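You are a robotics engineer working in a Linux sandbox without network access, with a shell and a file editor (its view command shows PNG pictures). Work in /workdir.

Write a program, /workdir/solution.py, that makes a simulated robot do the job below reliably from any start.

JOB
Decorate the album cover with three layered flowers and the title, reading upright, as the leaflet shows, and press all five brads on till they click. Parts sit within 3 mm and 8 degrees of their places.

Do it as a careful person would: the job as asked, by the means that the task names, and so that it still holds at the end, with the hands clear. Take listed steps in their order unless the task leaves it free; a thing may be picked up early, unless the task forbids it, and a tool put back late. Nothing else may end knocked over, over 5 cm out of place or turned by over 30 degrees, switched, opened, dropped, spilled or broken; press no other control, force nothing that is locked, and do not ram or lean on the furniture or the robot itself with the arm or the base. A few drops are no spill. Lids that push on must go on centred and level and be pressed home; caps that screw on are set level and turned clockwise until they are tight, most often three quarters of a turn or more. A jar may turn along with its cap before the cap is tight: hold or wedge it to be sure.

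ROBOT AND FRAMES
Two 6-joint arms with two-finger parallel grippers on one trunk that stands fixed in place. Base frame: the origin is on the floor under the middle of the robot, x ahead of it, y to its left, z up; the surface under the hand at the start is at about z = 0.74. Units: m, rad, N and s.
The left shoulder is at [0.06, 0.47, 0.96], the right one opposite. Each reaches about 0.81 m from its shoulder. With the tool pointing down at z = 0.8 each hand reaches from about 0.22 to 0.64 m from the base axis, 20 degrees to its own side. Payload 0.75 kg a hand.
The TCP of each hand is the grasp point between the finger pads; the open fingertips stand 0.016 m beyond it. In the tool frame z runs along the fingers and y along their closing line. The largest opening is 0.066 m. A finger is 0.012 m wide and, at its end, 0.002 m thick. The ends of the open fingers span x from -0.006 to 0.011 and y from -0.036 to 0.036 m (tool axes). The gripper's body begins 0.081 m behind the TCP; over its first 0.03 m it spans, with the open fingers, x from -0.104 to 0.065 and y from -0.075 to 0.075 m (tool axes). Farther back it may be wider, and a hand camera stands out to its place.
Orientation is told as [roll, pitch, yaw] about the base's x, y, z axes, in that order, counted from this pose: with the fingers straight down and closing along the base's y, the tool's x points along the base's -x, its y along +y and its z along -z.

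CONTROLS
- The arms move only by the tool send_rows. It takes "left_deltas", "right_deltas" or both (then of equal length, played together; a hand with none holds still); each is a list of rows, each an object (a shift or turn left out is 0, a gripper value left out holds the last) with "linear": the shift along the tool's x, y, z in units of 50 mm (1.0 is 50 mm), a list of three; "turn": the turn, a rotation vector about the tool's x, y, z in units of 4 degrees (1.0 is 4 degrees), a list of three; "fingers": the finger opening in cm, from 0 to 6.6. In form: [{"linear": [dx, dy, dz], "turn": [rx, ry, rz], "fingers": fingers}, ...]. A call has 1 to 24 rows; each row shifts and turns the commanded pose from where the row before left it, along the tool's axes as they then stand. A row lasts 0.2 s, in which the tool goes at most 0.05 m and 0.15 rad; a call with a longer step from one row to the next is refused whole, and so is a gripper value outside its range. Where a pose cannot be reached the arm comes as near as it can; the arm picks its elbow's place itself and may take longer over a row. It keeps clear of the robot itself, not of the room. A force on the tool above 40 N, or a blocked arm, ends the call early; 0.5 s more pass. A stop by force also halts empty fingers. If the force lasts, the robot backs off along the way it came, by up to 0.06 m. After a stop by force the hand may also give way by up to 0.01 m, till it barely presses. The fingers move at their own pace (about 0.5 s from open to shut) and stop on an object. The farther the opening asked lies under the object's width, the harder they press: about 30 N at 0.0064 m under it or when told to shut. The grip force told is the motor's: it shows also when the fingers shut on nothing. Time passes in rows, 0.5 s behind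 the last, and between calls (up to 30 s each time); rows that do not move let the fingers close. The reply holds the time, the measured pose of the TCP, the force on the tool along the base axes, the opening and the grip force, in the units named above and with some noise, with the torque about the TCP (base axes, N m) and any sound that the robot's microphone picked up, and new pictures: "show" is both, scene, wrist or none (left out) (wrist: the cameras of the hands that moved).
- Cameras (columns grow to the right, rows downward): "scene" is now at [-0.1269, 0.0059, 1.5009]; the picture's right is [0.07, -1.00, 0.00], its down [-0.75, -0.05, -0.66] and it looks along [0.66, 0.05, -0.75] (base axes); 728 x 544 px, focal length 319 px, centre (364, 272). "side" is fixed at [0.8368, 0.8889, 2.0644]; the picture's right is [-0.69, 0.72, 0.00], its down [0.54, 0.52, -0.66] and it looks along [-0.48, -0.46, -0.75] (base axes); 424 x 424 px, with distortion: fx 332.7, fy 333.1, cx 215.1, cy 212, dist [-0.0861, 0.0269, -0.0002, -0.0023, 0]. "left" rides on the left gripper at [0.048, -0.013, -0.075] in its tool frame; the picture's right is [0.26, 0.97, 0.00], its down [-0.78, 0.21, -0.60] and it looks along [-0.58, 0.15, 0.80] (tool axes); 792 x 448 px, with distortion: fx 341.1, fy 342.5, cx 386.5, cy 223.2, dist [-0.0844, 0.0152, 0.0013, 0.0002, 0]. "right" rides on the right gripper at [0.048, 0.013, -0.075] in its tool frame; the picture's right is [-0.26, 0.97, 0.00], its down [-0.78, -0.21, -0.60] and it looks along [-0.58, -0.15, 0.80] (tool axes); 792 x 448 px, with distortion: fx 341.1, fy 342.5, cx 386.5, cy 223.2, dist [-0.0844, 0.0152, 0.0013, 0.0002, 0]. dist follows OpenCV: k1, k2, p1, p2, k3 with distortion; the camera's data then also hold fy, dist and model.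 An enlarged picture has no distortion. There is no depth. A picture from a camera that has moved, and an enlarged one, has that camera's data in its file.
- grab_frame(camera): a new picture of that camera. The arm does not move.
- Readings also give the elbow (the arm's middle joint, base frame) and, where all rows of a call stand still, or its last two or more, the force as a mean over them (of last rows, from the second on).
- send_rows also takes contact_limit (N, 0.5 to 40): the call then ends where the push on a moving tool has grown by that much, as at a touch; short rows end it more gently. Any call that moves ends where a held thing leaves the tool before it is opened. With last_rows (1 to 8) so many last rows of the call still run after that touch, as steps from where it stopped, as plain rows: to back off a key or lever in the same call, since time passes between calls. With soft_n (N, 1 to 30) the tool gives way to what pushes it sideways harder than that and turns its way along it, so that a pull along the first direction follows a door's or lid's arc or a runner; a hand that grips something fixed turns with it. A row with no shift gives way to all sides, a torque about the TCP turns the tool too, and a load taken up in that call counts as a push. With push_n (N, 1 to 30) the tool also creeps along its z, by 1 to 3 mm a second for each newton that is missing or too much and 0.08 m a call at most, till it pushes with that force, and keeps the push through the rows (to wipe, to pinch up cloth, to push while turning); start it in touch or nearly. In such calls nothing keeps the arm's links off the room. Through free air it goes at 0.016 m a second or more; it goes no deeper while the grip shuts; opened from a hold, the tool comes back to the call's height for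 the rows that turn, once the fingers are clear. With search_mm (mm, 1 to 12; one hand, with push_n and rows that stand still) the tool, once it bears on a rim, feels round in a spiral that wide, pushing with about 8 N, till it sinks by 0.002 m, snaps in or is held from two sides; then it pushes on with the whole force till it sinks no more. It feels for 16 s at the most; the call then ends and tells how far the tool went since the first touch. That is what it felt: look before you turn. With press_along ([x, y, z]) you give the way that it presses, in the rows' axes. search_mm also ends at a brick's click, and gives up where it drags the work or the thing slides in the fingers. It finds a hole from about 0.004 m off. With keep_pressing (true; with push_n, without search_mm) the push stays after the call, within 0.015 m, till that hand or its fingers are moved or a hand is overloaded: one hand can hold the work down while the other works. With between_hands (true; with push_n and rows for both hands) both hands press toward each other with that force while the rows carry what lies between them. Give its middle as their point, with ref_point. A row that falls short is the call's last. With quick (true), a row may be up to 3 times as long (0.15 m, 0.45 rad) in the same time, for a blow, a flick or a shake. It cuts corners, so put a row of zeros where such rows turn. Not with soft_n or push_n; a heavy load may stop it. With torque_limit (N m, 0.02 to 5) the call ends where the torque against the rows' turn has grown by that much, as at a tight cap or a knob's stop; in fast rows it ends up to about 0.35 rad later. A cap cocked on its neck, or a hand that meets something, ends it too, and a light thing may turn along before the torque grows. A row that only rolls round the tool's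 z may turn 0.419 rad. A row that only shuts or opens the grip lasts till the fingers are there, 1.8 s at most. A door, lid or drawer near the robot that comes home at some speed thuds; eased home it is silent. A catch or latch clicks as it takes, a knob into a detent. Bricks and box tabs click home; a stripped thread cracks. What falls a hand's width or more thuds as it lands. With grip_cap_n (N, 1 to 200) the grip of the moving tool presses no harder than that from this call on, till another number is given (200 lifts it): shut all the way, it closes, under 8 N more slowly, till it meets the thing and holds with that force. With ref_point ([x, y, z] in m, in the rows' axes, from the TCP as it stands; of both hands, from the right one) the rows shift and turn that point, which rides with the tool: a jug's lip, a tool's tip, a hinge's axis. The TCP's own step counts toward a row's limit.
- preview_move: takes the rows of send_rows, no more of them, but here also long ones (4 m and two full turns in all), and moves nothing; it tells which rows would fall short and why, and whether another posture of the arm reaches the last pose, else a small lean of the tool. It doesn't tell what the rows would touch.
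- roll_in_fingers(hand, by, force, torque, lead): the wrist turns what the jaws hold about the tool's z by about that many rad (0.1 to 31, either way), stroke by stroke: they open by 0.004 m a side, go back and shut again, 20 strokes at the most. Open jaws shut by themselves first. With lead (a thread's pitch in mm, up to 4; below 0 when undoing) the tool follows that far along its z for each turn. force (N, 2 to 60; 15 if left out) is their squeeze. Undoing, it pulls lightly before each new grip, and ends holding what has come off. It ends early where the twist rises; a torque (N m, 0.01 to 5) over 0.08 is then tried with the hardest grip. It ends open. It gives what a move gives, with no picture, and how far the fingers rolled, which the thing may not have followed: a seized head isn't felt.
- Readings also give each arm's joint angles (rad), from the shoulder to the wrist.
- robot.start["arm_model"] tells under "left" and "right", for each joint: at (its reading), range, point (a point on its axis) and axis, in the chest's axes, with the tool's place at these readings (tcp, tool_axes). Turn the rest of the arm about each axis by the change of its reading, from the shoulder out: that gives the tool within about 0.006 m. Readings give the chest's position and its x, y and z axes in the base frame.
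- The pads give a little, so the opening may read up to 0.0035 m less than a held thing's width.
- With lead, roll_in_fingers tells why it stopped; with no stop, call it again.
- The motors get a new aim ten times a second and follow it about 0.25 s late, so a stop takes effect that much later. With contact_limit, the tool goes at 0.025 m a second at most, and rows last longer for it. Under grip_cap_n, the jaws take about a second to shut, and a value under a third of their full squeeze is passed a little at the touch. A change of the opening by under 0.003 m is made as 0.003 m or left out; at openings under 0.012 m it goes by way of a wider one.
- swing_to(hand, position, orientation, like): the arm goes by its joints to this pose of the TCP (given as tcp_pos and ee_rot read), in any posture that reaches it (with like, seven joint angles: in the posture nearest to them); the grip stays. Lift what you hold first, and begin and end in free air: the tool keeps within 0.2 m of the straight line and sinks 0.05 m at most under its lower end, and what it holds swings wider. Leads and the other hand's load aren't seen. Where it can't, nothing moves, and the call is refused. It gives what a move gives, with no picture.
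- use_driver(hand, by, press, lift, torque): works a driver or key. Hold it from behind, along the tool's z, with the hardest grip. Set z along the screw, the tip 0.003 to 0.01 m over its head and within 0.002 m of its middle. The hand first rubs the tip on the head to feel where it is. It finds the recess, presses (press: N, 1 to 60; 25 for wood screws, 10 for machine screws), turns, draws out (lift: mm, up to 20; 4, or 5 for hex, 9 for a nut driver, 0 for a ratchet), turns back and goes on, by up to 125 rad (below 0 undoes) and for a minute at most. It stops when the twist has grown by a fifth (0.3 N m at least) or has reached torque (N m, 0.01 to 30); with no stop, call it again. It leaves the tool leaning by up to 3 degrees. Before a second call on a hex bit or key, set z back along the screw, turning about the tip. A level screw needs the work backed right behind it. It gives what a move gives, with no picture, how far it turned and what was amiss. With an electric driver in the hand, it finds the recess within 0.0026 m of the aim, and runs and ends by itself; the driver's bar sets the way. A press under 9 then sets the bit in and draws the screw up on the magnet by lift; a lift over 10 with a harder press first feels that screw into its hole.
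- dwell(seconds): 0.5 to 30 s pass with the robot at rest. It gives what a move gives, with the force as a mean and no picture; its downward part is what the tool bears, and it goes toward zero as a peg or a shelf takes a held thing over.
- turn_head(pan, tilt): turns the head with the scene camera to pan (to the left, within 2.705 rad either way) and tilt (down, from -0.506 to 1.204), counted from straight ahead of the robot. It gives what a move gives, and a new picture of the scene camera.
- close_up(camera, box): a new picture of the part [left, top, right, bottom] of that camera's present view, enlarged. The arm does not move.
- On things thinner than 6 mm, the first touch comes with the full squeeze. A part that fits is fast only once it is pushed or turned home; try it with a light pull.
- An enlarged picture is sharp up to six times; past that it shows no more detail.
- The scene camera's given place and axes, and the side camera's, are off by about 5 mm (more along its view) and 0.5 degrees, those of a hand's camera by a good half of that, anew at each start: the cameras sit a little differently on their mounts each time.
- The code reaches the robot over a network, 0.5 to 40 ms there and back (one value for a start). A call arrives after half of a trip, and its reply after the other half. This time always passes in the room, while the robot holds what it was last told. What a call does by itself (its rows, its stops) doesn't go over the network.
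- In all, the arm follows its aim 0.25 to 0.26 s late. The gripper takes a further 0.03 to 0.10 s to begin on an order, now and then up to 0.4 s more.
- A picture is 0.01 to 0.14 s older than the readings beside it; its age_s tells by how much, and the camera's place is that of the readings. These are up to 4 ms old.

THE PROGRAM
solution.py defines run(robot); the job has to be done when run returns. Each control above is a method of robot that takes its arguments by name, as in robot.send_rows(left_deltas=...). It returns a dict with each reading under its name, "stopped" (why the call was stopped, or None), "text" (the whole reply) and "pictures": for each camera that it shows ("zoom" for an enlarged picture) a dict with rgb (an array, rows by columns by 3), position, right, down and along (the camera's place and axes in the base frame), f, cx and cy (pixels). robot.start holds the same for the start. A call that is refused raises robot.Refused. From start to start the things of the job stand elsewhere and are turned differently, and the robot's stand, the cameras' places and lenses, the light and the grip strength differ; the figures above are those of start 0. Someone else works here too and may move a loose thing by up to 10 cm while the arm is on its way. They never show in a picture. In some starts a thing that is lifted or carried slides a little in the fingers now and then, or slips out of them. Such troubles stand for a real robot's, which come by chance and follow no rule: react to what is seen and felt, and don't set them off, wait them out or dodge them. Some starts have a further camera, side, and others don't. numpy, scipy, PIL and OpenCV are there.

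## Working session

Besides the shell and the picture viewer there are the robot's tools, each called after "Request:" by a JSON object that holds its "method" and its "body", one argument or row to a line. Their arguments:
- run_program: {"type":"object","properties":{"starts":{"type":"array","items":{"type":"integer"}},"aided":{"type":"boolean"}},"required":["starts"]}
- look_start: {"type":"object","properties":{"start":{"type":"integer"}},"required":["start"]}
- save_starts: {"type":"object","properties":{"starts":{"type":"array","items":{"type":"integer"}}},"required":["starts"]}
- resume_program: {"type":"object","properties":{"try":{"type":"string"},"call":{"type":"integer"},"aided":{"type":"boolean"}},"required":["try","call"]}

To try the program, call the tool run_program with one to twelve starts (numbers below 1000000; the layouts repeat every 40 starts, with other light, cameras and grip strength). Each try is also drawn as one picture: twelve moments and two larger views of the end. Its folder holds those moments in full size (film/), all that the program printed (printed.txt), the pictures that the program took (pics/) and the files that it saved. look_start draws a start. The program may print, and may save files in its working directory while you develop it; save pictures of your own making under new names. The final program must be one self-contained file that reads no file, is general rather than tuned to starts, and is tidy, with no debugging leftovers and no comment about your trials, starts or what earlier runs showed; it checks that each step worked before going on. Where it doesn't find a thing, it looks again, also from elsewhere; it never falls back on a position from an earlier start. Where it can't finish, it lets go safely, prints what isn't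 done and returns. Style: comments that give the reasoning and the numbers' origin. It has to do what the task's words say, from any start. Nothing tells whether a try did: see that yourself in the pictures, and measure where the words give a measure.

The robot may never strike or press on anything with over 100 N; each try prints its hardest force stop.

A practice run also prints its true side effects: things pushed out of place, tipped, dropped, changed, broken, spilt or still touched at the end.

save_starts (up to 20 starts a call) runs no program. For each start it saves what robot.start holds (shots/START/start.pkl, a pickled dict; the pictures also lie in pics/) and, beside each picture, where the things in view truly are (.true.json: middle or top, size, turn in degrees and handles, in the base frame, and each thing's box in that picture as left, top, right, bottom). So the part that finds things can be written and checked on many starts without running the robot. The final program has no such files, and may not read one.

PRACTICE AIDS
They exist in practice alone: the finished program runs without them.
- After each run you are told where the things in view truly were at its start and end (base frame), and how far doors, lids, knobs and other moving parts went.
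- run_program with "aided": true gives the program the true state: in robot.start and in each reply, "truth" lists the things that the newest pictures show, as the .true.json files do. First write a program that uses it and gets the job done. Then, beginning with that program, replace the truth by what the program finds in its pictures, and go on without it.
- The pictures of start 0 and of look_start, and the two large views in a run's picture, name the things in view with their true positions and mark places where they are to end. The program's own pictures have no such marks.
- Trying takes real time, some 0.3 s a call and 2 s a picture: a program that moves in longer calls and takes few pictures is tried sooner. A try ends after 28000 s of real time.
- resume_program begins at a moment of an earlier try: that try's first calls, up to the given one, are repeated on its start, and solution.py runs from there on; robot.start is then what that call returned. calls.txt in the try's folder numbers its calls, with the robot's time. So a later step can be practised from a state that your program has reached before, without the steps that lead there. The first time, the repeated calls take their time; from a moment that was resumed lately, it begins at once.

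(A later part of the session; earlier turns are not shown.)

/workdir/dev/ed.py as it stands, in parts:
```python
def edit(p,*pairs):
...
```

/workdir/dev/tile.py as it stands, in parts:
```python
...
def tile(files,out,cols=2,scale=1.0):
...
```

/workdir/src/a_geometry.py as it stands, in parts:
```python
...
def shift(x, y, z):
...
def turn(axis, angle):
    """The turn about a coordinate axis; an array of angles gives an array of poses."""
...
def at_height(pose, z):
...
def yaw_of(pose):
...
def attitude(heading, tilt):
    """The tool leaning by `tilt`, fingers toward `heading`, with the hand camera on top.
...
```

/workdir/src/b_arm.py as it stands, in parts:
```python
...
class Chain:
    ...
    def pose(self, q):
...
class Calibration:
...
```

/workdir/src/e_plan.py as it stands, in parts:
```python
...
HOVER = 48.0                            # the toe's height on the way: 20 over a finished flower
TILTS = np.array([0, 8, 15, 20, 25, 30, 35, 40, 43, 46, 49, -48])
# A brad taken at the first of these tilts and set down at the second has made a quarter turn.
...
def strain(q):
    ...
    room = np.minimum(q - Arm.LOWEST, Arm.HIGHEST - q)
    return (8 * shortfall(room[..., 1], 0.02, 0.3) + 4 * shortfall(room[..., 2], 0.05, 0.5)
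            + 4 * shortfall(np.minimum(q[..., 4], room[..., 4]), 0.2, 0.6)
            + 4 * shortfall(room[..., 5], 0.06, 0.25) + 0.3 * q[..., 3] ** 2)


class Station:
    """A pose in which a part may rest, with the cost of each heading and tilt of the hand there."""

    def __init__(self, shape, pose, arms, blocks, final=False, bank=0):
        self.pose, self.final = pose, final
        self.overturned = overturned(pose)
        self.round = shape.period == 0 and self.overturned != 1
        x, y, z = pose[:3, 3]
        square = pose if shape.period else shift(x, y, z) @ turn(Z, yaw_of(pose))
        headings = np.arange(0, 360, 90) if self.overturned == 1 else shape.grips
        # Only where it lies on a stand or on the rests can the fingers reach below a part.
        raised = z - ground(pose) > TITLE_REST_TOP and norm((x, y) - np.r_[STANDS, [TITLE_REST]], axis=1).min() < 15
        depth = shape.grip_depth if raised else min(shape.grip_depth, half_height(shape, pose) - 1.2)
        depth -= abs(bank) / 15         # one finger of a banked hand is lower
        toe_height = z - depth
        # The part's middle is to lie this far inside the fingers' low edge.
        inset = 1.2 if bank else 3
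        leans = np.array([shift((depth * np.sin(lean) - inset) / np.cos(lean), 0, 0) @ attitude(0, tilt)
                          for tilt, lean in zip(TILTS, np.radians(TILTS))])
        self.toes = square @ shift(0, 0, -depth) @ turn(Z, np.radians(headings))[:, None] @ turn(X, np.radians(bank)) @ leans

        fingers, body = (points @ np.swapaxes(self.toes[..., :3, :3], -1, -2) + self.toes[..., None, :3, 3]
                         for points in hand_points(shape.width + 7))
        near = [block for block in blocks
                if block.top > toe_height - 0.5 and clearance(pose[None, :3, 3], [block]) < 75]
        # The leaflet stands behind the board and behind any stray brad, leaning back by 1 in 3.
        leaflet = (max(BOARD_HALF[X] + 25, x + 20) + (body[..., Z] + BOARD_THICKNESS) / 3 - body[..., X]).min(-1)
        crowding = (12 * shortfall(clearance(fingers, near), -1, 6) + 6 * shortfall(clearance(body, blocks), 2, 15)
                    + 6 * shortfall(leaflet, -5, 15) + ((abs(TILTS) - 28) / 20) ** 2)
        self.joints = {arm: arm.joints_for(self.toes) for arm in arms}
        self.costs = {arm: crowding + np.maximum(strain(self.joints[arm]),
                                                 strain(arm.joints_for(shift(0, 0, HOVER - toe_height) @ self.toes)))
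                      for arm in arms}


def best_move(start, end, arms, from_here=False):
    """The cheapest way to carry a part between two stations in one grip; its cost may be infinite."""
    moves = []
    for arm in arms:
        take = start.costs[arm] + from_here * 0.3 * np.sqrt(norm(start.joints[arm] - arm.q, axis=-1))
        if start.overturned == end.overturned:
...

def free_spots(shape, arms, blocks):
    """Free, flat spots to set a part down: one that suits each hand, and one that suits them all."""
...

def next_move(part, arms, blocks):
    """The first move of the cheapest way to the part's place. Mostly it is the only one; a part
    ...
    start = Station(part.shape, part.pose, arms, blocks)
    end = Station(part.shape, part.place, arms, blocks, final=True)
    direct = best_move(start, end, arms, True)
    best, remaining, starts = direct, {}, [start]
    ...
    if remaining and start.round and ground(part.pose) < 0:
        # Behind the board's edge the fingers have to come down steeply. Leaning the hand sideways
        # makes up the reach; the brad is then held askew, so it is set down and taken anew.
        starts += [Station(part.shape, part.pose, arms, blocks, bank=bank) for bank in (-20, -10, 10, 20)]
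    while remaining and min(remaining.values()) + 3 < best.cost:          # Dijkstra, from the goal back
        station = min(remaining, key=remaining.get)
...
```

```bash
cd /workdir; cat dev/ed.py; python - <<'E'
import sys; sys.path.insert(0,'dev')
from ed import edit
edit('e_plan.py',
('TILTS = np.array([0, 8, 15, 20, 25, 30, 35, 40, 43, 46, 49, -48])','TILTS = np.r_[0:40:3, 40:53:2, -48]'),
('''    return (8 * shortfall(room[..., 1], 0.02, 0.3) + 4 * shortfall(room[..., 2], 0.05, 0.5)
''','''    return (8 * shortfall(room[..., 1], 0, 0.3) + 12 * shortfall(room[..., 1], 0, 0.04)
            + 4 * shortfall(room[..., 2], 0.05, 0.5)
'''),
(('class Station:','def free_spots('),'''class Station:
    """A pose in which a part may rest, with the cost of each grip and tilt of the hand there."""

    def __init__(self, shape, pose, arms, blocks, final=False, cramped=False):
        self.pose, self.final = pose, final
        self.overturned = overturned(pose)
        self.round = shape.period == 0 and self.overturned != 1
        x, y, z = pose[:3, 3]
        square = pose if shape.period else shift(x, y, z) @ turn(Z, yaw_of(pose))
        headings = np.arange(0, 360, 90) if self.overturned == 1 else shape.grips
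        # The inset is how far the part's middle lies inside the fingers' low edge. Where it is
        # cramped they may take less of it, and the hand may bank sideways to reach farther.
        banks, insets = ((-20, -10, 0, 10, 20), (3, 1, -1, -2.5)) if cramped else ((0,), (3,))
        heading, bank, inset = np.array(list(itertools.product(headings, banks, insets))).T[..., None]
        # Only where it lies on a stand or on the rests can the fingers reach below a part.
        raised = z - ground(pose) > TITLE_REST_TOP and norm((x, y) - np.r_[STANDS, [TITLE_REST]], axis=1).min() < 15
        depth = shape.grip_depth if raised else min(shape.grip_depth, half_height(shape, pose) - 1.2)
        depth = depth - abs(bank) / 15  # one finger of a banked hand is lower
        leans = np.tile(attitude(0, TILTS), (len(heading), 1, 1, 1))
        leans[..., X, 3] = (depth * np.sin(np.radians(TILTS)) - inset) / np.cos(np.radians(TILTS))
        grips = turn(Z, np.radians(heading)) @ turn(X, np.radians(bank)) @ leans
        grips[..., Z, 3] -= depth
        self.toes = square @ grips

        fingers, body = (points @ np.swapaxes(self.toes[..., :3, :3], -1, -2) + self.toes[..., None, :3, 3]
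                         for points in hand_points(shape.width + 7))
        near = [block for block in blocks
                if block.top > z - depth.max() - 0.5 and clearance(pose[None, :3, 3], [block]) < 75]
        # The leaflet stands behind the board and behind any stray brad, leaning back by 1 in 3.
        leaflet = (max(BOARD_HALF[X] + 25, x + 20) + (body[..., Z] + BOARD_THICKNESS) / 3 - body[..., X]).min(-1)
        crowding = (12 * shortfall(clearance(fingers, near), -1, 6) + 6 * shortfall(clearance(body, blocks), 2, 15)
                    + 6 * shortfall(leaflet, -5, 15))
        oddness = ((abs(TILTS) - 28) / 20) ** 2 + (bank / 12) ** 2 + ((3 - inset) / 3) ** 3
        self.joints = {arm: arm.joints_for(self.toes) for arm in arms}
        self.costs = {arm: crowding + oddness + np.maximum(
            strain(self.joints[arm]), strain(arm.joints_for(shift(0, 0, HOVER - z) @ self.toes))) for arm in arms}


def best_move(start, end, arms, from_here=False):
    """The cheapest way to carry a part between two stations in one grip; its cost may be infinite."""
    moves = []
    for arm in arms:
        take = start.costs[arm] + from_here * 0.3 * np.sqrt(norm(start.joints[arm] - arm.q, axis=-1))
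        if start.overturned == end.overturned:
            tilts = (np.flatnonzero(TILTS >= 0),) * 2
            allowed = start.round | np.eye(len(start.toes), len(end.toes), dtype=bool)
        else:                           # the end that points away from the hand goes down
            tilts = [OVERTURNING[0]], [OVERTURNING[1]]
            allowed = np.outer(*[station.round | (np.arange(len(station.toes)) == 0) for station in (start, end)])
            allowed &= start.overturned == end.overturned + 1 and not end.final
        roll = abs(start.joints[arm][:, None, tilts[0], 5] - end.joints[arm][None, :, tilts[1], 5])
        cost = 3 + take[:, None, tilts[0]] + end.costs[arm][None, :, tilts[1]] + 0.2 * roll
        cost[~allowed] = np.inf
        i, j, k = np.unravel_index(cost.argmin(), cost.shape)
        moves.append(Move(cost[i, j, k], arm, start.toes[i, tilts[0][k]], end.toes[j, tilts[1][k]], end))
    return min(moves, key=lambda move: move.cost)


'''),
('''    end = Station(part.shape, part.place, arms, blocks, final=True)
    direct =''','''    end = last_station(part, arms, blocks)
    direct ='''),
(('        # Behind the board\'s edge the fingers','    while remaining'),'''        # Behind the board's edge a brad may only be had askew; then it is set down and taken anew.
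        starts.append(Station(part.shape, part.pose, arms, blocks, cramped=True))
'''),
('def next_move(part','''def last_station(part, arms, blocks):
    """The part in its place or, where no hand gets so low with ease, just threaded on its post."""
    low, high = (Station(part.shape, at_height(part.place, max(part.place[Z, 3], level)), arms, blocks, final=True)
                 for level in (0, part.tip - 2.5))
    return low if low.least_cost < high.least_cost + 8 else high


def next_move(part'''),
('''self.toes))) for arm in arms}
''','''self.toes))) for arm in arms}
        self.least_cost = min(costs.min() for costs in self.costs.values())
'''),
)
E
python dev/t10.py 22 21 38 35 33 10 | cut -c1-200 | grep -v "^  \(large\|medium\|small\|title\).*[0-9]s$" ; python dev/t10.py 22 4
```

```text
def edit(p,*pairs):
    p='/workdir/src/'+p if '/' not in p else p
    s=open(p).read()
    for old,new in pairs:
        if isinstance(old,tuple): old=s[s.index(old[0]):s.index(old[1],s.index(old[0])) if old[1] else None]
        assert s.count(old)==1,(p,old,s.count(old))
        s=s.replace(old,new)
    open(p,'w').write(s)
start 22 [565.  30.]
  large yellow rosette  [-100.   265.    14.5] | 23.6 l (18, 33, 0)>(-12, 33, 0) 2.0s[40. 20.] | 15.9 l (-48, 39, 0)>(-18, 39, 0) 2.0s[90. 45.] | 17.8 l (-18, 39, 0)>(-18, 39, 0) 0.1s[90. 45.] | 17.8 
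  large red rosette     [-10.  265.   14.5] no hand gets at the large red rosette
  large white rosette   [ 80.  265.   14.5] | 3.9 l (-54, 27, 0)>(-54, 27, 0) 0.1s[-15.  58.] | 3.0 l (-54, 27, 0)>(-54, 27, 0) 0.2s[-15.  58.] | 3.0 l (-54, 27, 0)>(-54, 27, 0) 0.2s[-15.  58.] | 3.0 
  medium orange rosette [-10.  175.   14.5] | 12.5 l (-54, 40, 0)>(-54, 40, 0) 3.0s[90. 45.] | 14.0 l (-18, 39, 0)>(-18, 39, 0) 0.1s[90. 45.] | 13.3 l (-18, 39, 0)>(-18, 39, 0) 0.2s[90. 45.] | 13.3 l 
  medium pink rosette   [ 80.  175.   14.5] no hand gets at the medium pink rosette
  medium brown rosette  [-100.   175.    14.5] | 4.2 l (-18, 18, 0)>(-18, 18, 0) 0.2s[-15.  58.] | 3.3 l (-18, 27, 0)>(-18, 27, 0) 0.2s[-15.  58.] | 3.1 l (-18, 27, 0)>(-18, 27, 0) 0.2s[-15.  58.] | 3
  small white rosette   [  80.  -250.    14.5] | 18.0 r (18, 36, 0)>(48, 36, 0) 2.7s[-120.   90.] | 8.5 l (12, 40, 0)>(-18, 40, 0) 0.2s[90. 45.] | 11.3 l (-18, 40, 0)>(-18, 40, 0) 0.2s[90. 45.] | 11.3
  small yellow rosette  [-100.  -250.    14.5] no hand gets at the small yellow rosette
  small teal rosette    [ -10.  -250.    14.5] | 13.0 r (-54, 36, 0)>(66, 36, 0) 2.1s[-120.   90.] | 4.5 l (66, 21, 0)>(-54, 21, 0) 0.1s[-15.  58.] | 3.2 l (-54, 27, 0)>(-54, 27, 0) 0.1s[-15.  58.] | 
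  title                 [-115.    0.   12.] | 11.8 r (90, 39, 0)>(90, 39, 0) 0.2s[-10. -45.] | 16.7 r (90, 40, 0)>(90, 40, 0) 0.0s[-10. -45.] | 16.6 r (90, 40, 0)>(90, 40, 0) 0.0s[-10. -45.] | 16.6 r 
  brad 1                [-127.  -75.    5.] | 7.9 l (-20, 42, 0)>(-20, 42, 0) 0.6s[90. 45.] | 9.6 l (-20, 42, 0)>(-20, 42, 0) 0.6s[90. 45.] | 9.6 l (-20, 42, 0)>(-20, 42, 0) 0.5s[90. 45.] | 9.6 l (-20
  brad 2                [-153. -236.    5.] | 20.6 r (110, 48, 0)>(40, 48, 0) 1.3s[ 95. -55.] | 31.7 r (40, 48, 0)>(40, 48, 0) 0.6s[ 95. -55.] | 31.7 r (40, 48, 0)>(40, 48, 0) 0.6s[ 95. -55.] | 31.7 r
  brad 3                [ -14. -226.    5.] | 6.7 r (90, 27, 0)>(110, 27, 0) 1.4s[-120.  -70.] | 3.3 l (-40, 27, 0)>(-20, 27, 0) 0.6s[-15.  58.] | 3.1 l (-20, 27, 0)>(-20, 27, 0) 0.4s[-15.  58.] | 3.1
  brad 4                [ 116. -157.    5.] | 9.9 r (20, 39, 0)>(30, 39, 0) 1.1s[-10.  -8.] | 3.9 l (-30, 33, 0)>(-30, 33, 0) 0.8s[-10.  -8.] | 3.8 l (-30, 33, 0)>(-30, 33, 0) 0.7s[-10.  -8.] | 3.8 l 
  brad 5                [ -82. -146.    5.] | 3.7 r (0, 30, 0)>(20, 30, 0) 0.5s[-10. -82.] | 3.2 r (20, 30, 0)>(20, 30, 0) 0.5s[-10. -82.] | 3.2 r (20, 30, 0)>(20, 30, 0) 0.5s[-10. -82.] | 3.2 r (20, 
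start 21 [465. -20.]
  large yellow rosette  [-100.   265.    14.5] | 8.3 l (-18, 36, 0)>(-18, 36, 0) 0.1s[90. 45.] | 4.4 l (-18, 36, 0)>(-18, 36, 0) 0.2s[90. 45.] | 4.4 l (-18, 36, 0)>(-18, 36, 0) 0.2s[90. 45.] | 4.4 l (
  large red rosette     [-10.  265.   14.5] | 8.8 l (-90, 36, 0)>(-60, 36, 0) 1.8s[ 40. -30.] | 3.9 r (84, 27, 0)>(54, 27, 0) 0.2s[ 95. -55.] | 3.0 r (54, 27, 0)>(54, 27, 0) 0.1s[ 95. -55.] | 3.0 r (5
  large white rosette   [ 80.  265.   14.5] | 3.7 l (-90, 27, 0)>(-90, 27, 0) 0.1s[-15.  58.] | 3.2 l (-90, 27, 0)>(-90, 27, 0) 0.2s[-15.  58.] | 3.2 l (-90, 27, 0)>(-90, 27, 0) 0.2s[-15.  58.] | 3.2 
  medium orange rosette [-10.  175.   14.5] | 6.4 l (-54, 27, 0)>(-54, 27, 0) 0.2s[90. 45.] | 3.8 l (-54, 33, 0)>(-54, 33, 0) 0.2s[90. 45.] | 3.6 l (-54, 33, 0)>(-54, 33, 0) 0.2s[90. 45.] | 3.6 l (-54
  medium pink rosette   [ 80.  175.   14.5] | 7.0 l (18, 27, 0)>(48, 27, 0) 2.7s[-120.  100.] | 3.3 r (84, 27, 0)>(54, 27, 0) 0.1s[ 95. -55.] | 3.0 r (54, 27, 0)>(54, 27, 0) 0.1s[ 95. -55.] | 3.0 r (5
  medium brown rosette  [-100.   175.    14.5] | 3.6 l (18, 27, 0)>(18, 27, 0) 0.1s[-15.  58.] | 3.3 l (18, 27, 0)>(18, 27, 0) 0.1s[-15.  58.] | 3.3 l (18, 27, 0)>(18, 27, 0) 0.1s[-15.  58.] | 3.3 l (
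  small white rosette   [  80.  -250.    14.5] | 6.9 r (54, 39, 0)>(54, 39, 0) 0.1s[90. 45.] | 4.1 l (-54, 33, 0)>(-54, 33, 0) 0.1s[90. 45.] | 3.4 l (-54, 33, 0)>(-54, 33, 0) 0.1s[90. 45.] | 3.4 l (-5
  small yellow rosette  [-100.  -250.    14.5] | 5.7 r (90, 33, 0)>(90, 33, 0) 0.2s[ 95. -55.] | 3.3 r (54, 27, 0)>(54, 27, 0) 0.1s[ 95. -55.] | 3.0 r (54, 27, 0)>(54, 27, 0) 0.1s[ 95. -55.] | 3.0 r (
  small teal rosette    [ -10.  -250.    14.5] | 4.2 r (90, 30, 0)>(90, 30, 0) 0.2s[-15.  58.] | 3.5 l (-90, 27, 0)>(-90, 27, 0) 0.2s[-15.  58.] | 3.2 l (-90, 27, 0)>(-90, 27, 0) 0.3s[-15.  58.] | 3.2
  title                 [-115.    0.   12.] | 3.5 r (90, 24, 0)>(90, 24, 0) 0.1s[-10. -45.] | 3.2 r (90, 24, 0)>(90, 24, 0) 0.1s[-10. -45.] | 3.2 r (90, 24, 0)>(90, 24, 0) 0.1s[-10. -45.] | 3.2 r (90,
  brad 1                [ 182. -275.  -13.] | 19.9 r (0, 15, 0)>(-20, 15, 0) 7.9s[  20. -300.] | 14.3 r (130, 40, 0)>(120, -48, 0) 3.0s[  20. -300.] | 9.2 r (120, 40, 0)>(-170, -48, 0) 2.4s[-120.   70
  brad 2                [-127. -101.    5.] | 3.8 r (150, 27, 0)>(60, 27, 0) 0.6s[ 95. -55.] | 3.1 r (60, 27, 0)>(60, 27, 0) 0.5s[ 95. -55.] | 3.1 r (60, 27, 0)>(60, 27, 0) 0.5s[ 95. -55.] | 3.1 r (60
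  brad 3                [-121. -327.    5.] | 3.9 r (150, 30, 0)>(80, 30, 0) 0.5s[-15.  58.] | 3.1 r (80, 30, 0)>(80, 30, 0) 0.6s[-15.  58.] | 3.1 r (80, 30, 0)>(80, 30, 0) 0.6s[-15.  58.] | 3.1 r (80
  brad 4                [180. -72. -13.] | 26.3 r (10, 29, -10)>(30, 30, 0) 7.3s[-120.   70.] | 3.2 r (30, 30, 0)>(20, 30, 0) 0.6s[-10.  -8.] | 3.2 l (-70, 27, 0)>(-70, 27, 0) 0.6s[-10.  -8.] | 3.0 l 
  brad 5                [ -79. -126.    5.] | 3.7 r (-100, 27, 0)>(-40, 27, 0) 0.7s[-10. -82.] | 3.2 r (-40, 27, 0)>(-40, 27, 0) 0.7s[-10. -82.] | 3.2 r (-40, 27, 0)>(-40, 27, 0) 0.7s[-10. -82.] | 3.2
start 38 [465. -20.]
  large yellow rosette  [-100.   265.    14.5] | 8.3 l (-18, 36, 0)>(-18, 36, 0) 0.2s[90. 45.] | 4.4 l (-18, 36, 0)>(-18, 36, 0) 0.1s[90. 45.] | 4.4 l (-18, 36, 0)>(-18, 36, 0) 0.2s[90. 45.] | 4.4 l (
  large red rosette     [-10.  265.   14.5] | 9.6 l (18, 39, 0)>(-42, 39, 0) 1.9s[-120. -130.] | 3.9 r (-42, 27, 0)>(18, 27, 0) 0.2s[ 95. -55.] | 3.1 r (18, 27, 0)>(18, 27, 0) 0.2s[ 95. -55.] | 3.1 r 
  large white rosette   [ 80.  265.   14.5] | 3.6 l (18, 27, 0)>(18, 27, 0) 0.2s[-15.  58.] | 3.3 l (18, 27, 0)>(18, 27, 0) 0.2s[-15.  58.] | 3.3 l (18, 27, 0)>(18, 27, 0) 0.2s[-15.  58.] | 3.3 l (18,
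  medium orange rosette [-10.  175.   14.5] | 6.7 l (-18, 30, 0)>(-18, 30, 0) 0.2s[90. 45.] | 4.3 l (-54, 33, 0)>(-54, 33, 0) 0.1s[90. 45.] | 3.6 l (-54, 33, 0)>(-54, 33, 0) 0.2s[90. 45.] | 3.6 l (-54
  medium pink rosette   [ 80.  175.   14.5] | 7.0 l (18, 27, 0)>(48, 27, 0) 2.4s[-120.  100.] | 3.3 r (48, 27, 0)>(18, 27, 0) 0.2s[ 95. -55.] | 3.1 r (18, 27, 0)>(18, 27, 0) 0.2s[ 95. -55.] | 3.1 r (1
  medium brown rosette  [-100.   175.    14.5] | 3.6 l (18, 27, 0)>(18, 27, 0) 0.2s[-15.  58.] | 3.3 l (18, 27, 0)>(18, 27, 0) 0.2s[-15.  58.] | 3.3 l (18, 27, 0)>(18, 27, 0) 0.2s[-15.  58.] | 3.3 l (
  small white rosette   [  80.  -250.    14.5] | 7.1 r (54, 39, 0)>(54, 39, 0) 0.2s[90. 45.] | 4.1 l (-54, 33, 0)>(-54, 33, 0) 0.2s[90. 45.] | 3.4 l (-54, 33, 0)>(-54, 33, 0) 0.2s[90. 45.] | 3.4 l (-5
  small yellow rosette  [-100.  -250.    14.5] | 5.7 r (90, 33, 0)>(90, 33, 0) 0.1s[ 95. -55.] | 3.3 r (54, 27, 0)>(54, 27, 0) 0.1s[ 95. -55.] | 3.0 r (54, 27, 0)>(54, 27, 0) 0.1s[ 95. -55.] | 3.0 r (
  small teal rosette    [ -10.  -250.    14.5] | 4.2 r (90, 30, 0)>(90, 30, 0) 0.1s[-15.  58.] | 3.5 l (-90, 27, 0)>(-90, 27, 0) 0.1s[-15.  58.] | 3.2 l (-90, 27, 0)>(-90, 27, 0) 0.1s[-15.  58.] | 3.2
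  title                 [-115.    0.   12.] | 3.5 r (90, 24, 0)>(90, 24, 0) 0.0s[-10. -45.] | 3.2 r (90, 24, 0)>(90, 24, 0) 0.0s[-10. -45.] | 3.2 r (90, 24, 0)>(90, 24, 0) 0.0s[-10. -45.] | 3.2 r (90,
  brad 1                [  -2. -217.    5.] | 6.4 r (140, 39, 0)>(60, 39, 0) 0.4s[90. 45.] | 3.8 l (-60, 33, 0)>(-60, 33, 0) 0.4s[90. 45.] | 3.6 l (-60, 33, 0)>(-60, 33, 0) 0.4s[90. 45.] | 3.6 l (-60,
  brad 2                [ 153. -288.    5.] | 3.5 r (40, 27, 0)>(60, 27, 0) 0.5s[ 95. -55.] | 3.1 r (60, 27, 0)>(60, 27, 0) 0.6s[ 95. -55.] | 3.1 r (60, 27, 0)>(60, 27, 0) 0.6s[ 95. -55.] | 3.1 r (60,
  brad 3                [182. -72. -13.] | 24.2 r (10, 29, -10)>(30, 30, 0) 7.3s[-120.   70.] | 3.2 r (30, 30, 0)>(30, 30, 0) 0.5s[-15.  58.] | 3.1 r (30, 30, 0)>(30, 30, 0) 0.5s[-15.  58.] | 3.1 r (3
  brad 4                [-110. -274.    5.] | 3.8 r (-100, 27, 0)>(-10, 27, 0) 0.5s[-10.  -8.] | 3.2 l (-70, 27, 0)>(-70, 27, 0) 0.6s[-10.  -8.] | 3.0 l (-70, 27, 0)>(-70, 27, 0) 0.6s[-10.  -8.] | 3.0
  brad 5                [-157.  -65.    5.] | 3.5 r (-60, 27, 0)>(-40, 27, 0) 0.5s[-10. -82.] | 3.2 r (-40, 27, 0)>(-40, 27, 0) 0.5s[-10. -82.] | 3.2 r (-40, 27, 0)>(-40, 27, 0) 0.5s[-10. -82.] | 3.2 
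start 35 [465. -20.]
  large yellow rosette  [-100.   265.    14.5] | 8.3 l (-18, 36, 0)>(-18, 36, 0) 0.2s[90. 45.] | 4.4 l (-18, 36, 0)>(-18, 36, 0) 0.1s[90. 45.] | 4.4 l (-18, 36, 0)>(-18, 36, 0) 0.2s[90. 45.] | 4.4 l (
  large red rosette     [-10.  265.   14.5] | 8.8 l (-90, 36, 0)>(-60, 36, 0) 1.4s[ 40. -30.] | 3.9 r (84, 27, 0)>(54, 27, 0) 0.2s[ 95. -55.] | 3.0 r (54, 27, 0)>(54, 27, 0) 0.2s[ 95. -55.] | 3.0 r (5
  large white rosette   [ 80.  265.   14.5] | 3.7 l (-90, 27, 0)>(-90, 27, 0) 0.1s[-15.  58.] | 3.2 l (-90, 27, 0)>(-90, 27, 0) 0.1s[-15.  58.] | 3.2 l (-90, 27, 0)>(-90, 27, 0) 0.1s[-15.  58.] | 3.2 
  medium orange rosette [-10.  175.   14.5] | 6.4 l (-54, 27, 0)>(-54, 27, 0) 0.1s[90. 45.] | 3.8 l (-54, 33, 0)>(-54, 33, 0) 0.1s[90. 45.] | 3.6 l (-54, 33, 0)>(-54, 33, 0) 0.1s[90. 45.] | 3.6 l (-54
  medium pink rosette   [ 80.  175.   14.5] | 7.0 l (18, 27, 0)>(48, 27, 0) 2.4s[-120.  100.] | 3.3 r (84, 27, 0)>(54, 27, 0) 0.2s[ 95. -55.] | 3.0 r (54, 27, 0)>(54, 27, 0) 0.1s[ 95. -55.] | 3.0 r (5
  medium brown rosette  [-100.   175.    14.5] | 3.6 l (18, 27, 0)>(18, 27, 0) 0.1s[-15.  58.] | 3.3 l (18, 27, 0)>(18, 27, 0) 0.1s[-15.  58.] | 3.3 l (18, 27, 0)>(18, 27, 0) 0.1s[-15.  58.] | 3.3 l (
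  small white rosette   [  80.  -250.    14.5] | 6.9 r (54, 39, 0)>(54, 39, 0) 0.1s[90. 45.] | 4.1 l (-54, 33, 0)>(-54, 33, 0) 0.1s[90. 45.] | 3.4 l (-54, 33, 0)>(-54, 33, 0) 0.1s[90. 45.] | 3.4 l (-5
  small yellow rosette  [-100.  -250.    14.5] | 5.7 r (90, 33, 0)>(90, 33, 0) 0.2s[ 95. -55.] | 3.3 r (54, 27, 0)>(54, 27, 0) 0.1s[ 95. -55.] | 3.0 r (54, 27, 0)>(54, 27, 0) 0.1s[ 95. -55.] | 3.0 r (
  small teal rosette    [ -10.  -250.    14.5] | 4.2 r (90, 30, 0)>(90, 30, 0) 0.2s[-15.  58.] | 3.5 l (-90, 27, 0)>(-90, 27, 0) 0.1s[-15.  58.] | 3.2 l (-90, 27, 0)>(-90, 27, 0) 0.1s[-15.  58.] | 3.2
  title                 [-115.    0.   12.] | 3.5 r (90, 24, 0)>(90, 24, 0) 0.1s[-10. -45.] | 3.2 r (90, 24, 0)>(90, 24, 0) 0.0s[-10. -45.] | 3.2 r (90, 24, 0)>(90, 24, 0) 0.1s[-10. -45.] | 3.2 r (90,
  brad 1                [-161. -111.    5.] | 3.8 l (-90, 33, 0)>(-60, 33, 0) 0.6s[90. 45.] | 3.6 l (-60, 33, 0)>(-60, 33, 0) 0.6s[90. 45.] | 3.6 l (-60, 33, 0)>(-60, 33, 0) 0.6s[90. 45.] | 3.6 l (-60
  brad 2                [-128. -148.    5.] | 3.8 r (140, 27, 0)>(60, 27, 0) 0.6s[ 95. -55.] | 3.1 r (60, 27, 0)>(60, 27, 0) 0.5s[ 95. -55.] | 3.1 r (60, 27, 0)>(60, 27, 0) 0.5s[ 95. -55.] | 3.1 r (60
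  brad 3                [ -85. -215.    5.] | 3.9 r (130, 27, 0)>(70, 27, 0) 0.6s[-15.  58.] | 3.0 r (70, 27, 0)>(70, 27, 0) 0.6s[-15.  58.] | 3.0 r (70, 27, 0)>(70, 27, 0) 0.6s[-15.  58.] | 3.0 r (70
  brad 4                [ 181. -101.  -13.] | 19.0 r (10, 27, -10)>(40, 27, 0) 7.0s[-120.   70.] | 3.2 r (40, 27, 0)>(20, 27, 0) 0.8s[-10.  -8.] | 3.1 r (20, 27, 0)>(20, 27, 0) 0.8s[-10.  -8.] | 3.1 r
  brad 5                [-147. -223.    5.] | 3.7 r (-70, 27, 0)>(-40, 27, 0) 0.7s[-10. -82.] | 3.2 r (-40, 27, 0)>(-40, 27, 0) 0.7s[-10. -82.] | 3.2 r (-40, 27, 0)>(-40, 27, 0) 0.7s[-10. -82.] | 3.2 
start 33 [415. -20.]
  large yellow rosette  [-100.   265.    14.5] | 5.0 l (-90, 30, 0)>(-90, 30, 0) 0.2s[90. 45.] | 3.7 l (-18, 27, 0)>(-18, 27, 0) 0.2s[90. 45.] | 3.1 l (-18, 27, 0)>(-18, 27, 0) 0.2s[90. 45.] | 3.1 l (
  large red rosette     [-10.  265.   14.5] | 7.6 l (-126, 30, 0)>(-66, 30, 0) 1.4s[ 40. -30.] | 4.1 r (114, 24, 0)>(54, 24, 0) 0.2s[ 95. -55.] | 3.1 r (54, 24, 0)>(54, 24, 0) 0.2s[ 95. -55.] | 3.1 r 
  large white rosette   [ 80.  265.   14.5] | 3.7 l (-126, 27, 0)>(-126, 27, 0) 0.1s[-15.  58.] | 3.2 l (-126, 27, 0)>(-126, 27, 0) 0.1s[-15.  58.] | 3.2 l (-126, 27, 0)>(-126, 27, 0) 0.1s[-15.  58.] 
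  medium orange rosette [-10.  175.   14.5] | 4.1 l (-90, 30, 0)>(-90, 30, 0) 0.1s[90. 45.] | 3.7 l (-18, 27, 0)>(-18, 27, 0) 0.1s[90. 45.] | 3.1 l (-18, 27, 0)>(-18, 27, 0) 0.1s[90. 45.] | 3.1 l (-18
  medium pink rosette   [ 80.  175.   14.5] | 6.7 l (54, 27, 0)>(84, 27, 0) 2.4s[-120.  110.] | 3.3 r (84, 24, 0)>(54, 24, 0) 0.2s[ 95. -55.] | 3.1 r (54, 24, 0)>(54, 24, 0) 0.1s[ 95. -55.] | 3.1 r (5
  medium brown rosette  [-100.   175.    14.5] | 3.7 l (-126, 27, 0)>(-126, 27, 0) 0.1s[-15.  58.] | 3.2 l (-126, 27, 0)>(-126, 27, 0) 0.1s[-15.  58.] | 3.2 l (-126, 27, 0)>(-126, 27, 0) 0.1s[-15.  58
  small white rosette   [  80.  -250.    14.5] | 6.6 r (90, 39, 0)>(90, 39, 0) 0.1s[90. 45.] | 3.7 l (-18, 27, 0)>(-18, 27, 0) 0.1s[90. 45.] | 3.1 l (-18, 27, 0)>(-18, 27, 0) 0.1s[90. 45.] | 3.1 l (-1
  small yellow rosette  [-100.  -250.    14.5] | 4.2 r (90, 27, 0)>(90, 27, 0) 0.1s[ 95. -55.] | 3.2 r (90, 27, 0)>(90, 27, 0) 0.2s[ 95. -55.] | 3.2 r (90, 27, 0)>(90, 27, 0) 0.1s[ 95. -55.] | 3.2 r (
  small teal rosette    [ -10.  -250.    14.5] | 3.8 r (90, 24, 0)>(90, 24, 0) 0.1s[-15.  58.] | 3.2 r (90, 24, 0)>(90, 24, 0) 0.1s[-15.  58.] | 3.2 r (90, 24, 0)>(90, 24, 0) 0.1s[-15.  58.] | 3.2 r (
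  title                 [-115.    0.   12.] | 3.7 r (90, 21, 0)>(90, 21, 0) 0.0s[-10. -45.] | 3.4 r (90, 21, 0)>(90, 21, 0) 0.0s[-10. -45.] | 3.4 r (90, 21, 0)>(90, 21, 0) 0.0s[-10. -45.] | 3.4 r (90,
  brad 1                [ 128. -235.    5.] | 4.0 r (80, 33, 0)>(60, 33, 0) 0.4s[90. 45.] | 3.1 l (-20, 27, 0)>(-20, 27, 0) 0.5s[90. 45.] | 3.1 l (-20, 27, 0)>(-20, 27, 0) 0.4s[90. 45.] | 3.1 l (-20, 
  brad 2                [ 173. -129.  -13.] | 21.9 r (0, 12, 0)>(50, 12, 0) 6.2s[-120.   70.] | 3.8 r (100, 27, 0)>(80, 27, 0) 0.5s[ 95. -55.] | 3.1 r (80, 27, 0)>(80, 27, 0) 0.4s[ 95. -55.] | 3.1 r (
  brad 3                [-132.  -88.    5.] | 3.7 r (140, 27, 0)>(100, 27, 0) 0.5s[-15.  58.] | 3.1 r (100, 27, 0)>(100, 27, 0) 0.4s[-15.  58.] | 3.1 r (100, 27, 0)>(100, 27, 0) 0.4s[-15.  58.] | 3.1 
  brad 4                [-136. -153.    5.] | 3.7 r (160, 27, 0)>(120, 27, 0) 0.5s[-10.  -8.] | 3.2 r (120, 27, 0)>(120, 27, 0) 0.6s[-10.  -8.] | 3.2 r (120, 27, 0)>(120, 27, 0) 0.6s[-10.  -8.] | 3.2 
  brad 5                [  63. -226.    5.] | 3.4 r (130, 27, 0)>(150, 27, 0) 0.6s[-10. -82.] | 3.1 r (150, 27, 0)>(150, 27, 0) 0.5s[-10. -82.] | 3.1 r (150, 27, 0)>(150, 27, 0) 0.5s[-10. -82.] | 3.1 
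start 10 [415. -70.]
  large yellow rosette  [-100.   265.    14.5] | 8.8 l (-90, 33, 0)>(-90, 33, 0) 0.2s[90. 45.] | 3.5 r (18, 27, 0)>(18, 27, 0) 0.2s[90. 45.] | 3.1 r (18, 27, 0)>(18, 27, 0) 0.2s[90. 45.] | 3.1 r (18, 
  large red rosette     [-10.  265.   14.5] | 9.6 l (-126, 36, 0)>(-66, 36, 0) 1.4s[ 40. -30.] | 4.1 r (114, 24, 0)>(54, 24, 0) 0.1s[ 95. -55.] | 3.3 r (54, 24, 0)>(54, 24, 0) 0.1s[ 95. -55.] | 3.3 r 
  large white rosette   [ 80.  265.   14.5] | 3.7 l (-90, 27, 0)>(-90, 27, 0) 0.2s[-15.  58.] | 3.2 l (-90, 27, 0)>(-90, 27, 0) 0.2s[-15.  58.] | 3.2 l (-90, 27, 0)>(-90, 27, 0) 0.2s[-15.  58.] | 3.2 
  medium orange rosette [-10.  175.   14.5] | 5.5 r (90, 36, 0)>(90, 36, 0) 0.2s[90. 45.] | 3.7 r (18, 27, 0)>(18, 27, 0) 0.2s[90. 45.] | 3.1 r (18, 27, 0)>(18, 27, 0) 0.2s[90. 45.] | 3.1 r (18, 27, 0
  medium pink rosette   [ 80.  175.   14.5] | 7.1 l (-90, 21, 0)>(-90, 21, 0) 2.3s[-120.  100.] | 4.0 r (90, 24, 0)>(90, 24, 0) 0.2s[ 95. -55.] | 3.2 r (90, 24, 0)>(90, 24, 0) 0.1s[ 95. -55.] | 3.2 r 
  medium brown rosette  [-100.   175.    14.5] | 3.5 r (90, 27, 0)>(90, 27, 0) 0.1s[-15.  58.] | 3.2 r (90, 27, 0)>(90, 27, 0) 0.1s[-15.  58.] | 3.2 r (90, 27, 0)>(90, 27, 0) 0.1s[-15.  58.] | 3.2 r (
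  small white rosette   [  80.  -250.    14.5] | 4.0 r (90, 30, 0)>(90, 30, 0) 0.1s[90. 45.] | 3.7 r (54, 30, 0)>(54, 30, 0) 0.1s[90. 45.] | 3.4 r (54, 30, 0)>(54, 30, 0) 0.1s[90. 45.] | 3.4 r (54, 30
  small yellow rosette  [-100.  -250.    14.5] | 4.1 r (90, 27, 0)>(90, 27, 0) 0.1s[ 95. -55.] | 3.2 r (90, 27, 0)>(90, 27, 0) 0.1s[ 95. -55.] | 3.2 r (90, 27, 0)>(90, 27, 0) 0.1s[ 95. -55.] | 3.2 r (
  small teal rosette    [ -10.  -250.    14.5] | 3.6 r (126, 27, 0)>(126, 27, 0) 0.1s[-15.  58.] | 3.2 r (126, 27, 0)>(126, 27, 0) 0.1s[-15.  58.] | 3.2 r (126, 27, 0)>(126, 27, 0) 0.1s[-15.  58.] | 3
  title                 [-115.    0.   12.] | 3.8 r (-90, 21, 0)>(-90, 21, 0) 0.0s[-10. -45.] | 3.5 r (-90, 21, 0)>(-90, 21, 0) 0.0s[-10. -45.] | 3.5 r (-90, 21, 0)>(-90, 21, 0) 0.0s[-10. -45.] | 3.5 
  brad 1                [ 162. -209.    5.] | 3.6 r (-50, 27, 0)>(10, 27, 0) 0.5s[90. 45.] | 3.1 r (10, 27, 0)>(10, 27, 0) 0.5s[90. 45.] | 3.1 r (10, 27, 0)>(10, 27, 0) 0.4s[90. 45.] | 3.1 r (10, 27, 
  brad 2                [ -81. -209.    5.] | 3.7 r (-80, 27, 0)>(-30, 27, 0) 0.4s[ 95. -55.] | 3.2 r (-30, 27, 0)>(-30, 27, 0) 0.4s[ 95. -55.] | 3.2 r (-30, 27, 0)>(-30, 27, 0) 0.5s[ 95. -55.] | 3.2 
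  brad 3                [178. -56. -13.] | 14.6 r (0, 21, 0)>(-20, 21, 0) 7.1s[  20. -150.] | 3.4 r (-20, 21, 0)>(-20, 21, 0) 0.6s[-15.  58.] | 3.3 r (-20, 24, 0)>(-20, 24, 0) 0.5s[-15.  58.] | 3.2 r 
  brad 4                [-151. -130.    5.] | 3.6 r (-100, 27, 0)>(-50, 27, 0) 0.6s[-10.  -8.] | 3.1 r (-50, 27, 0)>(-50, 27, 0) 0.9s[-10.  -8.] | 3.1 r (-50, 27, 0)>(-50, 27, 0) 0.7s[-10.  -8.] | 3.1
  brad 5                [ 152. -128.    5.] | 3.9 r (70, 27, 0)>(90, 27, 0) 0.5s[-10. -82.] | 3.3 r (90, 27, 0)>(90, 27, 0) 0.6s[-10. -82.] | 3.3 r (90, 27, 0)>(90, 27, 0) 0.6s[-10. -82.] | 3.3 r (90,
start 22 [565.  30.]
  large yellow rosette  [-100.   265.    14.5] | 23.6 l (18, 33, 0)>(-12, 33, 0) 2.6s[40. 20.] | 15.9 l (-48, 39, 0)>(-18, 39, 0) 2.2s[90. 45.] | 17.8 l (-18, 39, 0)>(-18, 39, 0) 0.2s[90. 45.] | 17.8 l (-18, 39, 0)>(-18, 39, 0) 0.2s[90. 45.] | 17.8 l (-18, 39, 0)>(-18, 39, 0) 0.1s[90. 45.] | 17.8 l (-18, 39, 0)>(-18, 39, 0) 0.2s[90. 45.]
  large red rosette     [-10.  265.   14.5] no hand gets at the large red rosette
  large white rosette   [ 80.  265.   14.5] | 3.9 l (-54, 27, 0)>(-54, 27, 0) 0.2s[-15.  58.] | 3.0 l (-54, 27, 0)>(-54, 27, 0) 0.2s[-15.  58.] | 3.0 l (-54, 27, 0)>(-54, 27, 0) 0.2s[-15.  58.] | 3.0 l (-54, 27, 0)>(-54, 27, 0) 0.2s[-15.  58.] | 3.0 l (-54, 27, 0)>(-54, 27, 0) 0.2s[-15.  58.] | 3.0 l (-54, 27, 0)>(-54, 27, 0) 0.2s[-15.  58.]
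  medium orange rosette [-10.  175.   14.5] | 12.5 l (-54, 40, 0)>(-54, 40, 0) 2.9s[90. 45.] | 14.0 l (-18, 39, 0)>(-18, 39, 0) 0.2s[90. 45.] | 13.3 l (-18, 39, 0)>(-18, 39, 0) 0.2s[90. 45.] | 13.3 l (-18, 39, 0)>(-18, 39, 0) 0.2s[90. 45.] | 13.3 l (-18, 39, 0)>(-18, 39, 0) 0.2s[90. 45.] | 13.3 l (-18, 39, 0)>(-18, 39, 0) 0.2s[90. 45.]
  medium pink rosette   [ 80.  175.   14.5] no hand gets at the medium pink rosette
  medium brown rosette  [-100.   175.    14.5] | 4.2 l (-18, 18, 0)>(-18, 18, 0) 0.1s[-15.  58.] | 3.3 l (-18, 27, 0)>(-18, 27, 0) 0.1s[-15.  58.] | 3.1 l (-18, 27, 0)>(-18, 27, 0) 0.1s[-15.  58.] | 3.1 l (-18, 27, 0)>(-18, 27, 0) 0.1s[-15.  58.] | 3.1 l (-18, 27, 0)>(-18, 27, 0) 0.1s[-15.  58.] | 3.1 l (-18, 27, 0)>(-18, 27, 0) 0.1s[-15.  58.]
  small white rosette   [  80.  -250.    14.5] | 18.0 r (18, 36, 0)>(48, 36, 0) 2.1s[-120.   90.] | 8.5 l (12, 40, 0)>(-18, 40, 0) 0.1s[90. 45.] | 11.3 l (-18, 40, 0)>(-18, 40, 0) 0.1s[90. 45.] | 11.3 l (-18, 40, 0)>(-18, 40, 0) 0.1s[90. 45.] | 11.3 l (-18, 40, 0)>(-18, 40, 0) 0.1s[90. 45.] | 11.3 l (-18, 40, 0)>(-18, 40, 0) 0.1s[90. 45.]
  small yellow rosette  [-100.  -250.    14.5] no hand gets at the small yellow rosette
  small teal rosette    [ -10.  -250.    14.5] | 13.0 r (-54, 36, 0)>(66, 36, 0) 2.6s[-120.   90.] | 4.5 l (66, 21, 0)>(-54, 21, 0) 0.1s[-15.  58.] | 3.2 l (-54, 27, 0)>(-54, 27, 0) 0.1s[-15.  58.] | 3.0 l (-54, 27, 0)>(-54, 27, 0) 0.1s[-15.  58.] | 3.0 l (-54, 27, 0)>(-54, 27, 0) 0.1s[-15.  58.] | 3.0 l (-54, 27, 0)>(-54, 27, 0) 0.1s[-15.  58.]
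  title                 [-115.    0.   12.] | 11.8 r (90, 39, 0)>(90, 39, 0) 0.2s[-10. -45.] | 16.7 r (90, 40, 0)>(90, 40, 0) 0.0s[-10. -45.] | 16.6 r (90, 40, 0)>(90, 40, 0) 0.0s[-10. -45.] | 16.6 r (90, 40, 0)>(90, 40, 0) 0.0s[-10. -45.] | 16.6 r (90, 40, 0)>(90, 40, 0) 0.0s[-10. -45.] | 16.6 r (90, 40, 0)>(90, 40, 0) 0.0s[-10. -45.]
  brad 1                [-127.  -75.    5.] | 7.9 l (-20, 42, 0)>(-20, 42, 0) 0.5s[90. 45.] | 9.6 l (-20, 42, 0)>(-20, 42, 0) 0.4s[90. 45.] | 9.6 l (-20, 42, 0)>(-20, 42, 0) 0.4s[90. 45.] | 9.6 l (-20, 42, 0)>(-20, 42, 0) 0.4s[90. 45.] | 9.6 l (-20, 42, 0)>(-20, 42, 0) 0.5s[90. 45.] | 9.6 l (-20, 42, 0)>(-20, 42, 0) 0.4s[90. 45.]
  brad 2                [-153. -236.    5.] | 20.6 r (110, 48, 0)>(40, 48, 0) 0.9s[ 95. -55.] | 31.7 r (40, 48, 0)>(40, 48, 0) 0.4s[ 95. -55.] | 31.7 r (40, 48, 0)>(40, 48, 0) 0.4s[ 95. -55.] | 31.7 r (40, 48, 0)>(40, 48, 0) 0.4s[ 95. -55.] | 31.7 r (40, 48, 0)>(40, 48, 0) 0.5s[ 95. -55.] | 31.7 r (40, 48, 0)>(40, 48, 0) 0.4s[ 95. -55.]
  brad 3                [ -14. -226.    5.] | 6.7 r (90, 27, 0)>(110, 27, 0) 0.9s[-120.  -70.] | 3.3 l (-40, 27, 0)>(-20, 27, 0) 0.4s[-15.  58.] | 3.1 l (-20, 27, 0)>(-20, 27, 0) 0.4s[-15.  58.] | 3.1 l (-20, 27, 0)>(-20, 27, 0) 0.5s[-15.  58.] | 3.1 l (-20, 27, 0)>(-20, 27, 0) 0.5s[-15.  58.] | 3.1 l (-20, 27, 0)>(-20, 27, 0) 0.4s[-15.  58.]
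  brad 4                [ 116. -157.    5.] | 9.9 r (20, 39, 0)>(30, 39, 0) 1.1s[-10.  -8.] | 3.9 l (-30, 33, 0)>(-30, 33, 0) 0.7s[-10.  -8.] | 3.8 l (-30, 33, 0)>(-30, 33, 0) 0.7s[-10.  -8.] | 3.8 l (-30, 33, 0)>(-30, 33, 0) 0.6s[-10.  -8.] | 3.8 l (-30, 33, 0)>(-30, 33, 0) 0.7s[-10.  -8.] | 3.8 l (-30, 33, 0)>(-30, 33, 0) 0.7s[-10.  -8.]
  brad 5                [ -82. -146.    5.] | 3.7 r (0, 30, 0)>(20, 30, 0) 0.5s[-10. -82.] | 3.2 r (20, 30, 0)>(20, 30, 0) 0.5s[-10. -82.] | 3.2 r (20, 30, 0)>(20, 30, 0) 0.5s[-10. -82.] | 3.2 r (20, 30, 0)>(20, 30, 0) 0.6s[-10. -82.] | 3.2 r (20, 30, 0)>(20, 30, 0) 0.7s[-10. -82.] | 3.2 r (20, 30, 0)>(20, 30, 0) 0.7s[-10. -82.]
start 4 [515.  80.]
  large yellow rosette  [-100.   265.    14.5] | 5.7 l (-54, 30, 0)>(-54, 30, 0) 0.2s[90. 45.] | 3.2 l (-54, 30, 0)>(-54, 30, 0) 0.2s[90. 45.] | 3.2 l (-54, 30, 0)>(-54, 30, 0) 0.1s[90. 45.] | 3.2 l (-54, 30, 0)>(-54, 30, 0) 0.1s[90. 45.] | 3.2 l (-54, 30, 0)>(-54, 30, 0) 0.2s[90. 45.] | 3.2 l (-54, 30, 0)>(-54, 30, 0) 0.2s[90. 45.]
  large red rosette     [-10.  265.   14.5] | 10.1 l (-54, 36, 0)>(-54, 36, 0) 1.3s[ 95. -55.] | 14.0 l (-54, 36, 0)>(-54, 36, 0) 0.2s[ 95. -55.] | 14.0 l (-54, 36, 0)>(-54, 36, 0) 0.2s[ 95. -55.] | 14.0 l (-54, 36, 0)>(-54, 36, 0) 0.2s[ 95. -55.] | 14.0 l (-54, 36, 0)>(-54, 36, 0) 0.2s[ 95. -55.] | 14.0 l (-54, 36, 0)>(-54, 36, 0) 0.2s[ 95. -55.]
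  large white rosette   [ 80.  265.   14.5] | 3.6 l (-90, 27, 0)>(-90, 27, 0) 0.2s[-15.  58.] | 3.2 l (-90, 27, 0)>(-90, 27, 0) 0.2s[-15.  58.] | 3.2 l (-90, 27, 0)>(-90, 27, 0) 0.2s[-15.  58.] | 3.2 l (-90, 27, 0)>(-90, 27, 0) 0.2s[-15.  58.] | 3.2 l (-90, 27, 0)>(-90, 27, 0) 0.2s[-15.  58.] | 3.2 l (-90, 27, 0)>(-90, 27, 0) 0.2s[-15.  58.]
  medium orange rosette [-10.  175.   14.5] | 4.4 l (-54, 24, 0)>(-54, 24, 0) 0.2s[90. 45.] | 3.3 l (-54, 30, 0)>(-54, 30, 0) 0.2s[90. 45.] | 3.2 l (-54, 30, 0)>(-54, 30, 0) 0.1s[90. 45.] | 3.2 l (-54, 30, 0)>(-54, 30, 0) 0.2s[90. 45.] | 3.2 l (-54, 30, 0)>(-54, 30, 0) 0.2s[90. 45.] | 3.2 l (-54, 30, 0)>(-54, 30, 0) 0.2s[90. 45.]
  medium pink rosette   [ 80.  175.   14.5] | 9.4 l (-54, 36, 0)>(-54, 36, 0) 3.0s[ 95. -55.] | 11.8 l (-54, 39, 0)>(-54, 39, 0) 0.2s[ 95. -55.] | 11.6 l (-54, 39, 0)>(-54, 39, 0) 0.2s[ 95. -55.] | 11.6 l (-54, 39, 0)>(-54, 39, 0) 0.2s[ 95. -55.] | 11.6 l (-54, 39, 0)>(-54, 39, 0) 0.2s[ 95. -55.] | 11.6 l (-54, 39, 0)>(-54, 39, 0) 0.2s[ 95. -55.]
  medium brown rosette  [-100.   175.    14.5] | 3.8 l (-90, 24, 0)>(-90, 24, 0) 0.2s[-15.  58.] | 3.2 l (-90, 24, 0)>(-90, 24, 0) 0.1s[-15.  58.] | 3.2 l (-90, 24, 0)>(-90, 24, 0) 0.1s[-15.  58.] | 3.2 l (-90, 24, 0)>(-90, 24, 0) 0.1s[-15.  58.] | 3.2 l (-90, 24, 0)>(-90, 24, 0) 0.1s[-15.  58.] | 3.2 l (-90, 24, 0)>(-90, 24, 0) 0.1s[-15.  58.]
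  small white rosette   [  80.  -250.    14.5] | 6.9 r (18, 27, 0)>(18, 27, 0) 2.3s[-120.  -90.] | 3.9 l (-18, 27, 0)>(-18, 27, 0) 0.1s[90. 45.] | 3.1 l (-18, 27, 0)>(-18, 27, 0) 0.1s[90. 45.] | 3.1 l (-18, 27, 0)>(-18, 27, 0) 0.1s[90. 45.] | 3.1 l (-18, 27, 0)>(-18, 27, 0) 0.1s[90. 45.] | 3.1 l (-18, 27, 0)>(-18, 27, 0) 0.1s[90. 45.]
  small yellow rosette  [-100.  -250.    14.5] | 11.0 r (-18, 24, 0)>(-18, 24, 0) 2.2s[-120.  -90.] | 7.9 l (-18, 42, 0)>(-18, 42, 0) 0.2s[ 95. -55.] | 9.9 l (-18, 42, 0)>(-18, 42, 0) 0.1s[ 95. -55.] | 9.9 l (-18, 42, 0)>(-18, 42, 0) 0.1s[ 95. -55.] | 9.9 l (-18, 42, 0)>(-18, 42, 0) 0.1s[ 95. -55.] | 9.9 l (-18, 42, 0)>(-18, 42, 0) 0.1s[ 95. -55.]
  small teal rosette    [ -10.  -250.    14.5] | 6.8 r (-18, 27, 0)>(-18, 27, 0) 2.5s[-120.  -90.] | 3.6 l (-18, 24, 0)>(-18, 24, 0) 0.2s[-15.  58.] | 3.4 l (-18, 24, 0)>(-18, 24, 0) 0.2s[-15.  58.] | 3.4 l (-18, 24, 0)>(-18, 24, 0) 0.2s[-15.  58.] | 3.4 l (-18, 24, 0)>(-18, 24, 0) 0.2s[-15.  58.] | 3.4 l (-18, 24, 0)>(-18, 24, 0) 0.2s[-15.  58.]
  title                 [-115.    0.   12.] | 4.2 l (-90, 30, 0)>(-90, 30, 0) 0.0s[-10. -45.] | 3.7 l (-90, 30, 0)>(-90, 30, 0) 0.1s[-10. -45.] | 3.7 l (-90, 30, 0)>(-90, 30, 0) 0.0s[-10. -45.] | 3.7 l (-90, 30, 0)>(-90, 30, 0) 0.0s[-10. -45.] | 3.7 l (-90, 30, 0)>(-90, 30, 0) 0.1s[-10. -45.] | 3.7 l (-90, 30, 0)>(-90, 30, 0) 0.1s[-10. -45.]
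  brad 1                [-163. -280.    5.] | 6.9 r (-60, 27, 0)>(-10, 27, 0) 1.4s[-120.  -80.] | 3.5 l (-90, 27, 0)>(-50, 27, 0) 0.7s[90. 45.] | 3.1 l (-50, 27, 0)>(-50, 27, 0) 0.5s[90. 45.] | 3.1 l (-50, 27, 0)>(-50, 27, 0) 0.4s[90. 45.] | 3.1 l (-50, 27, 0)>(-50, 27, 0) 0.4s[90. 45.] | 3.1 l (-50, 27, 0)>(-50, 27, 0) 0.4s[90. 45.]
  brad 2                [-113. -292.    5.] | 10.0 r (-60, 27, 0)>(-10, 27, 0) 1.0s[-120.  -80.] | 7.0 l (0, 39, 0)>(-30, 39, 0) 0.5s[ 95. -55.] | 8.1 l (-30, 39, 0)>(-30, 39, 0) 0.4s[ 95. -55.] | 8.1 l (-30, 39, 0)>(-30, 39, 0) 0.4s[ 95. -55.] | 8.1 l (-30, 39, 0)>(-30, 39, 0) 0.4s[ 95. -55.] | 8.1 l (-30, 39, 0)>(-30, 39, 0) 0.4s[ 95. -55.]
```

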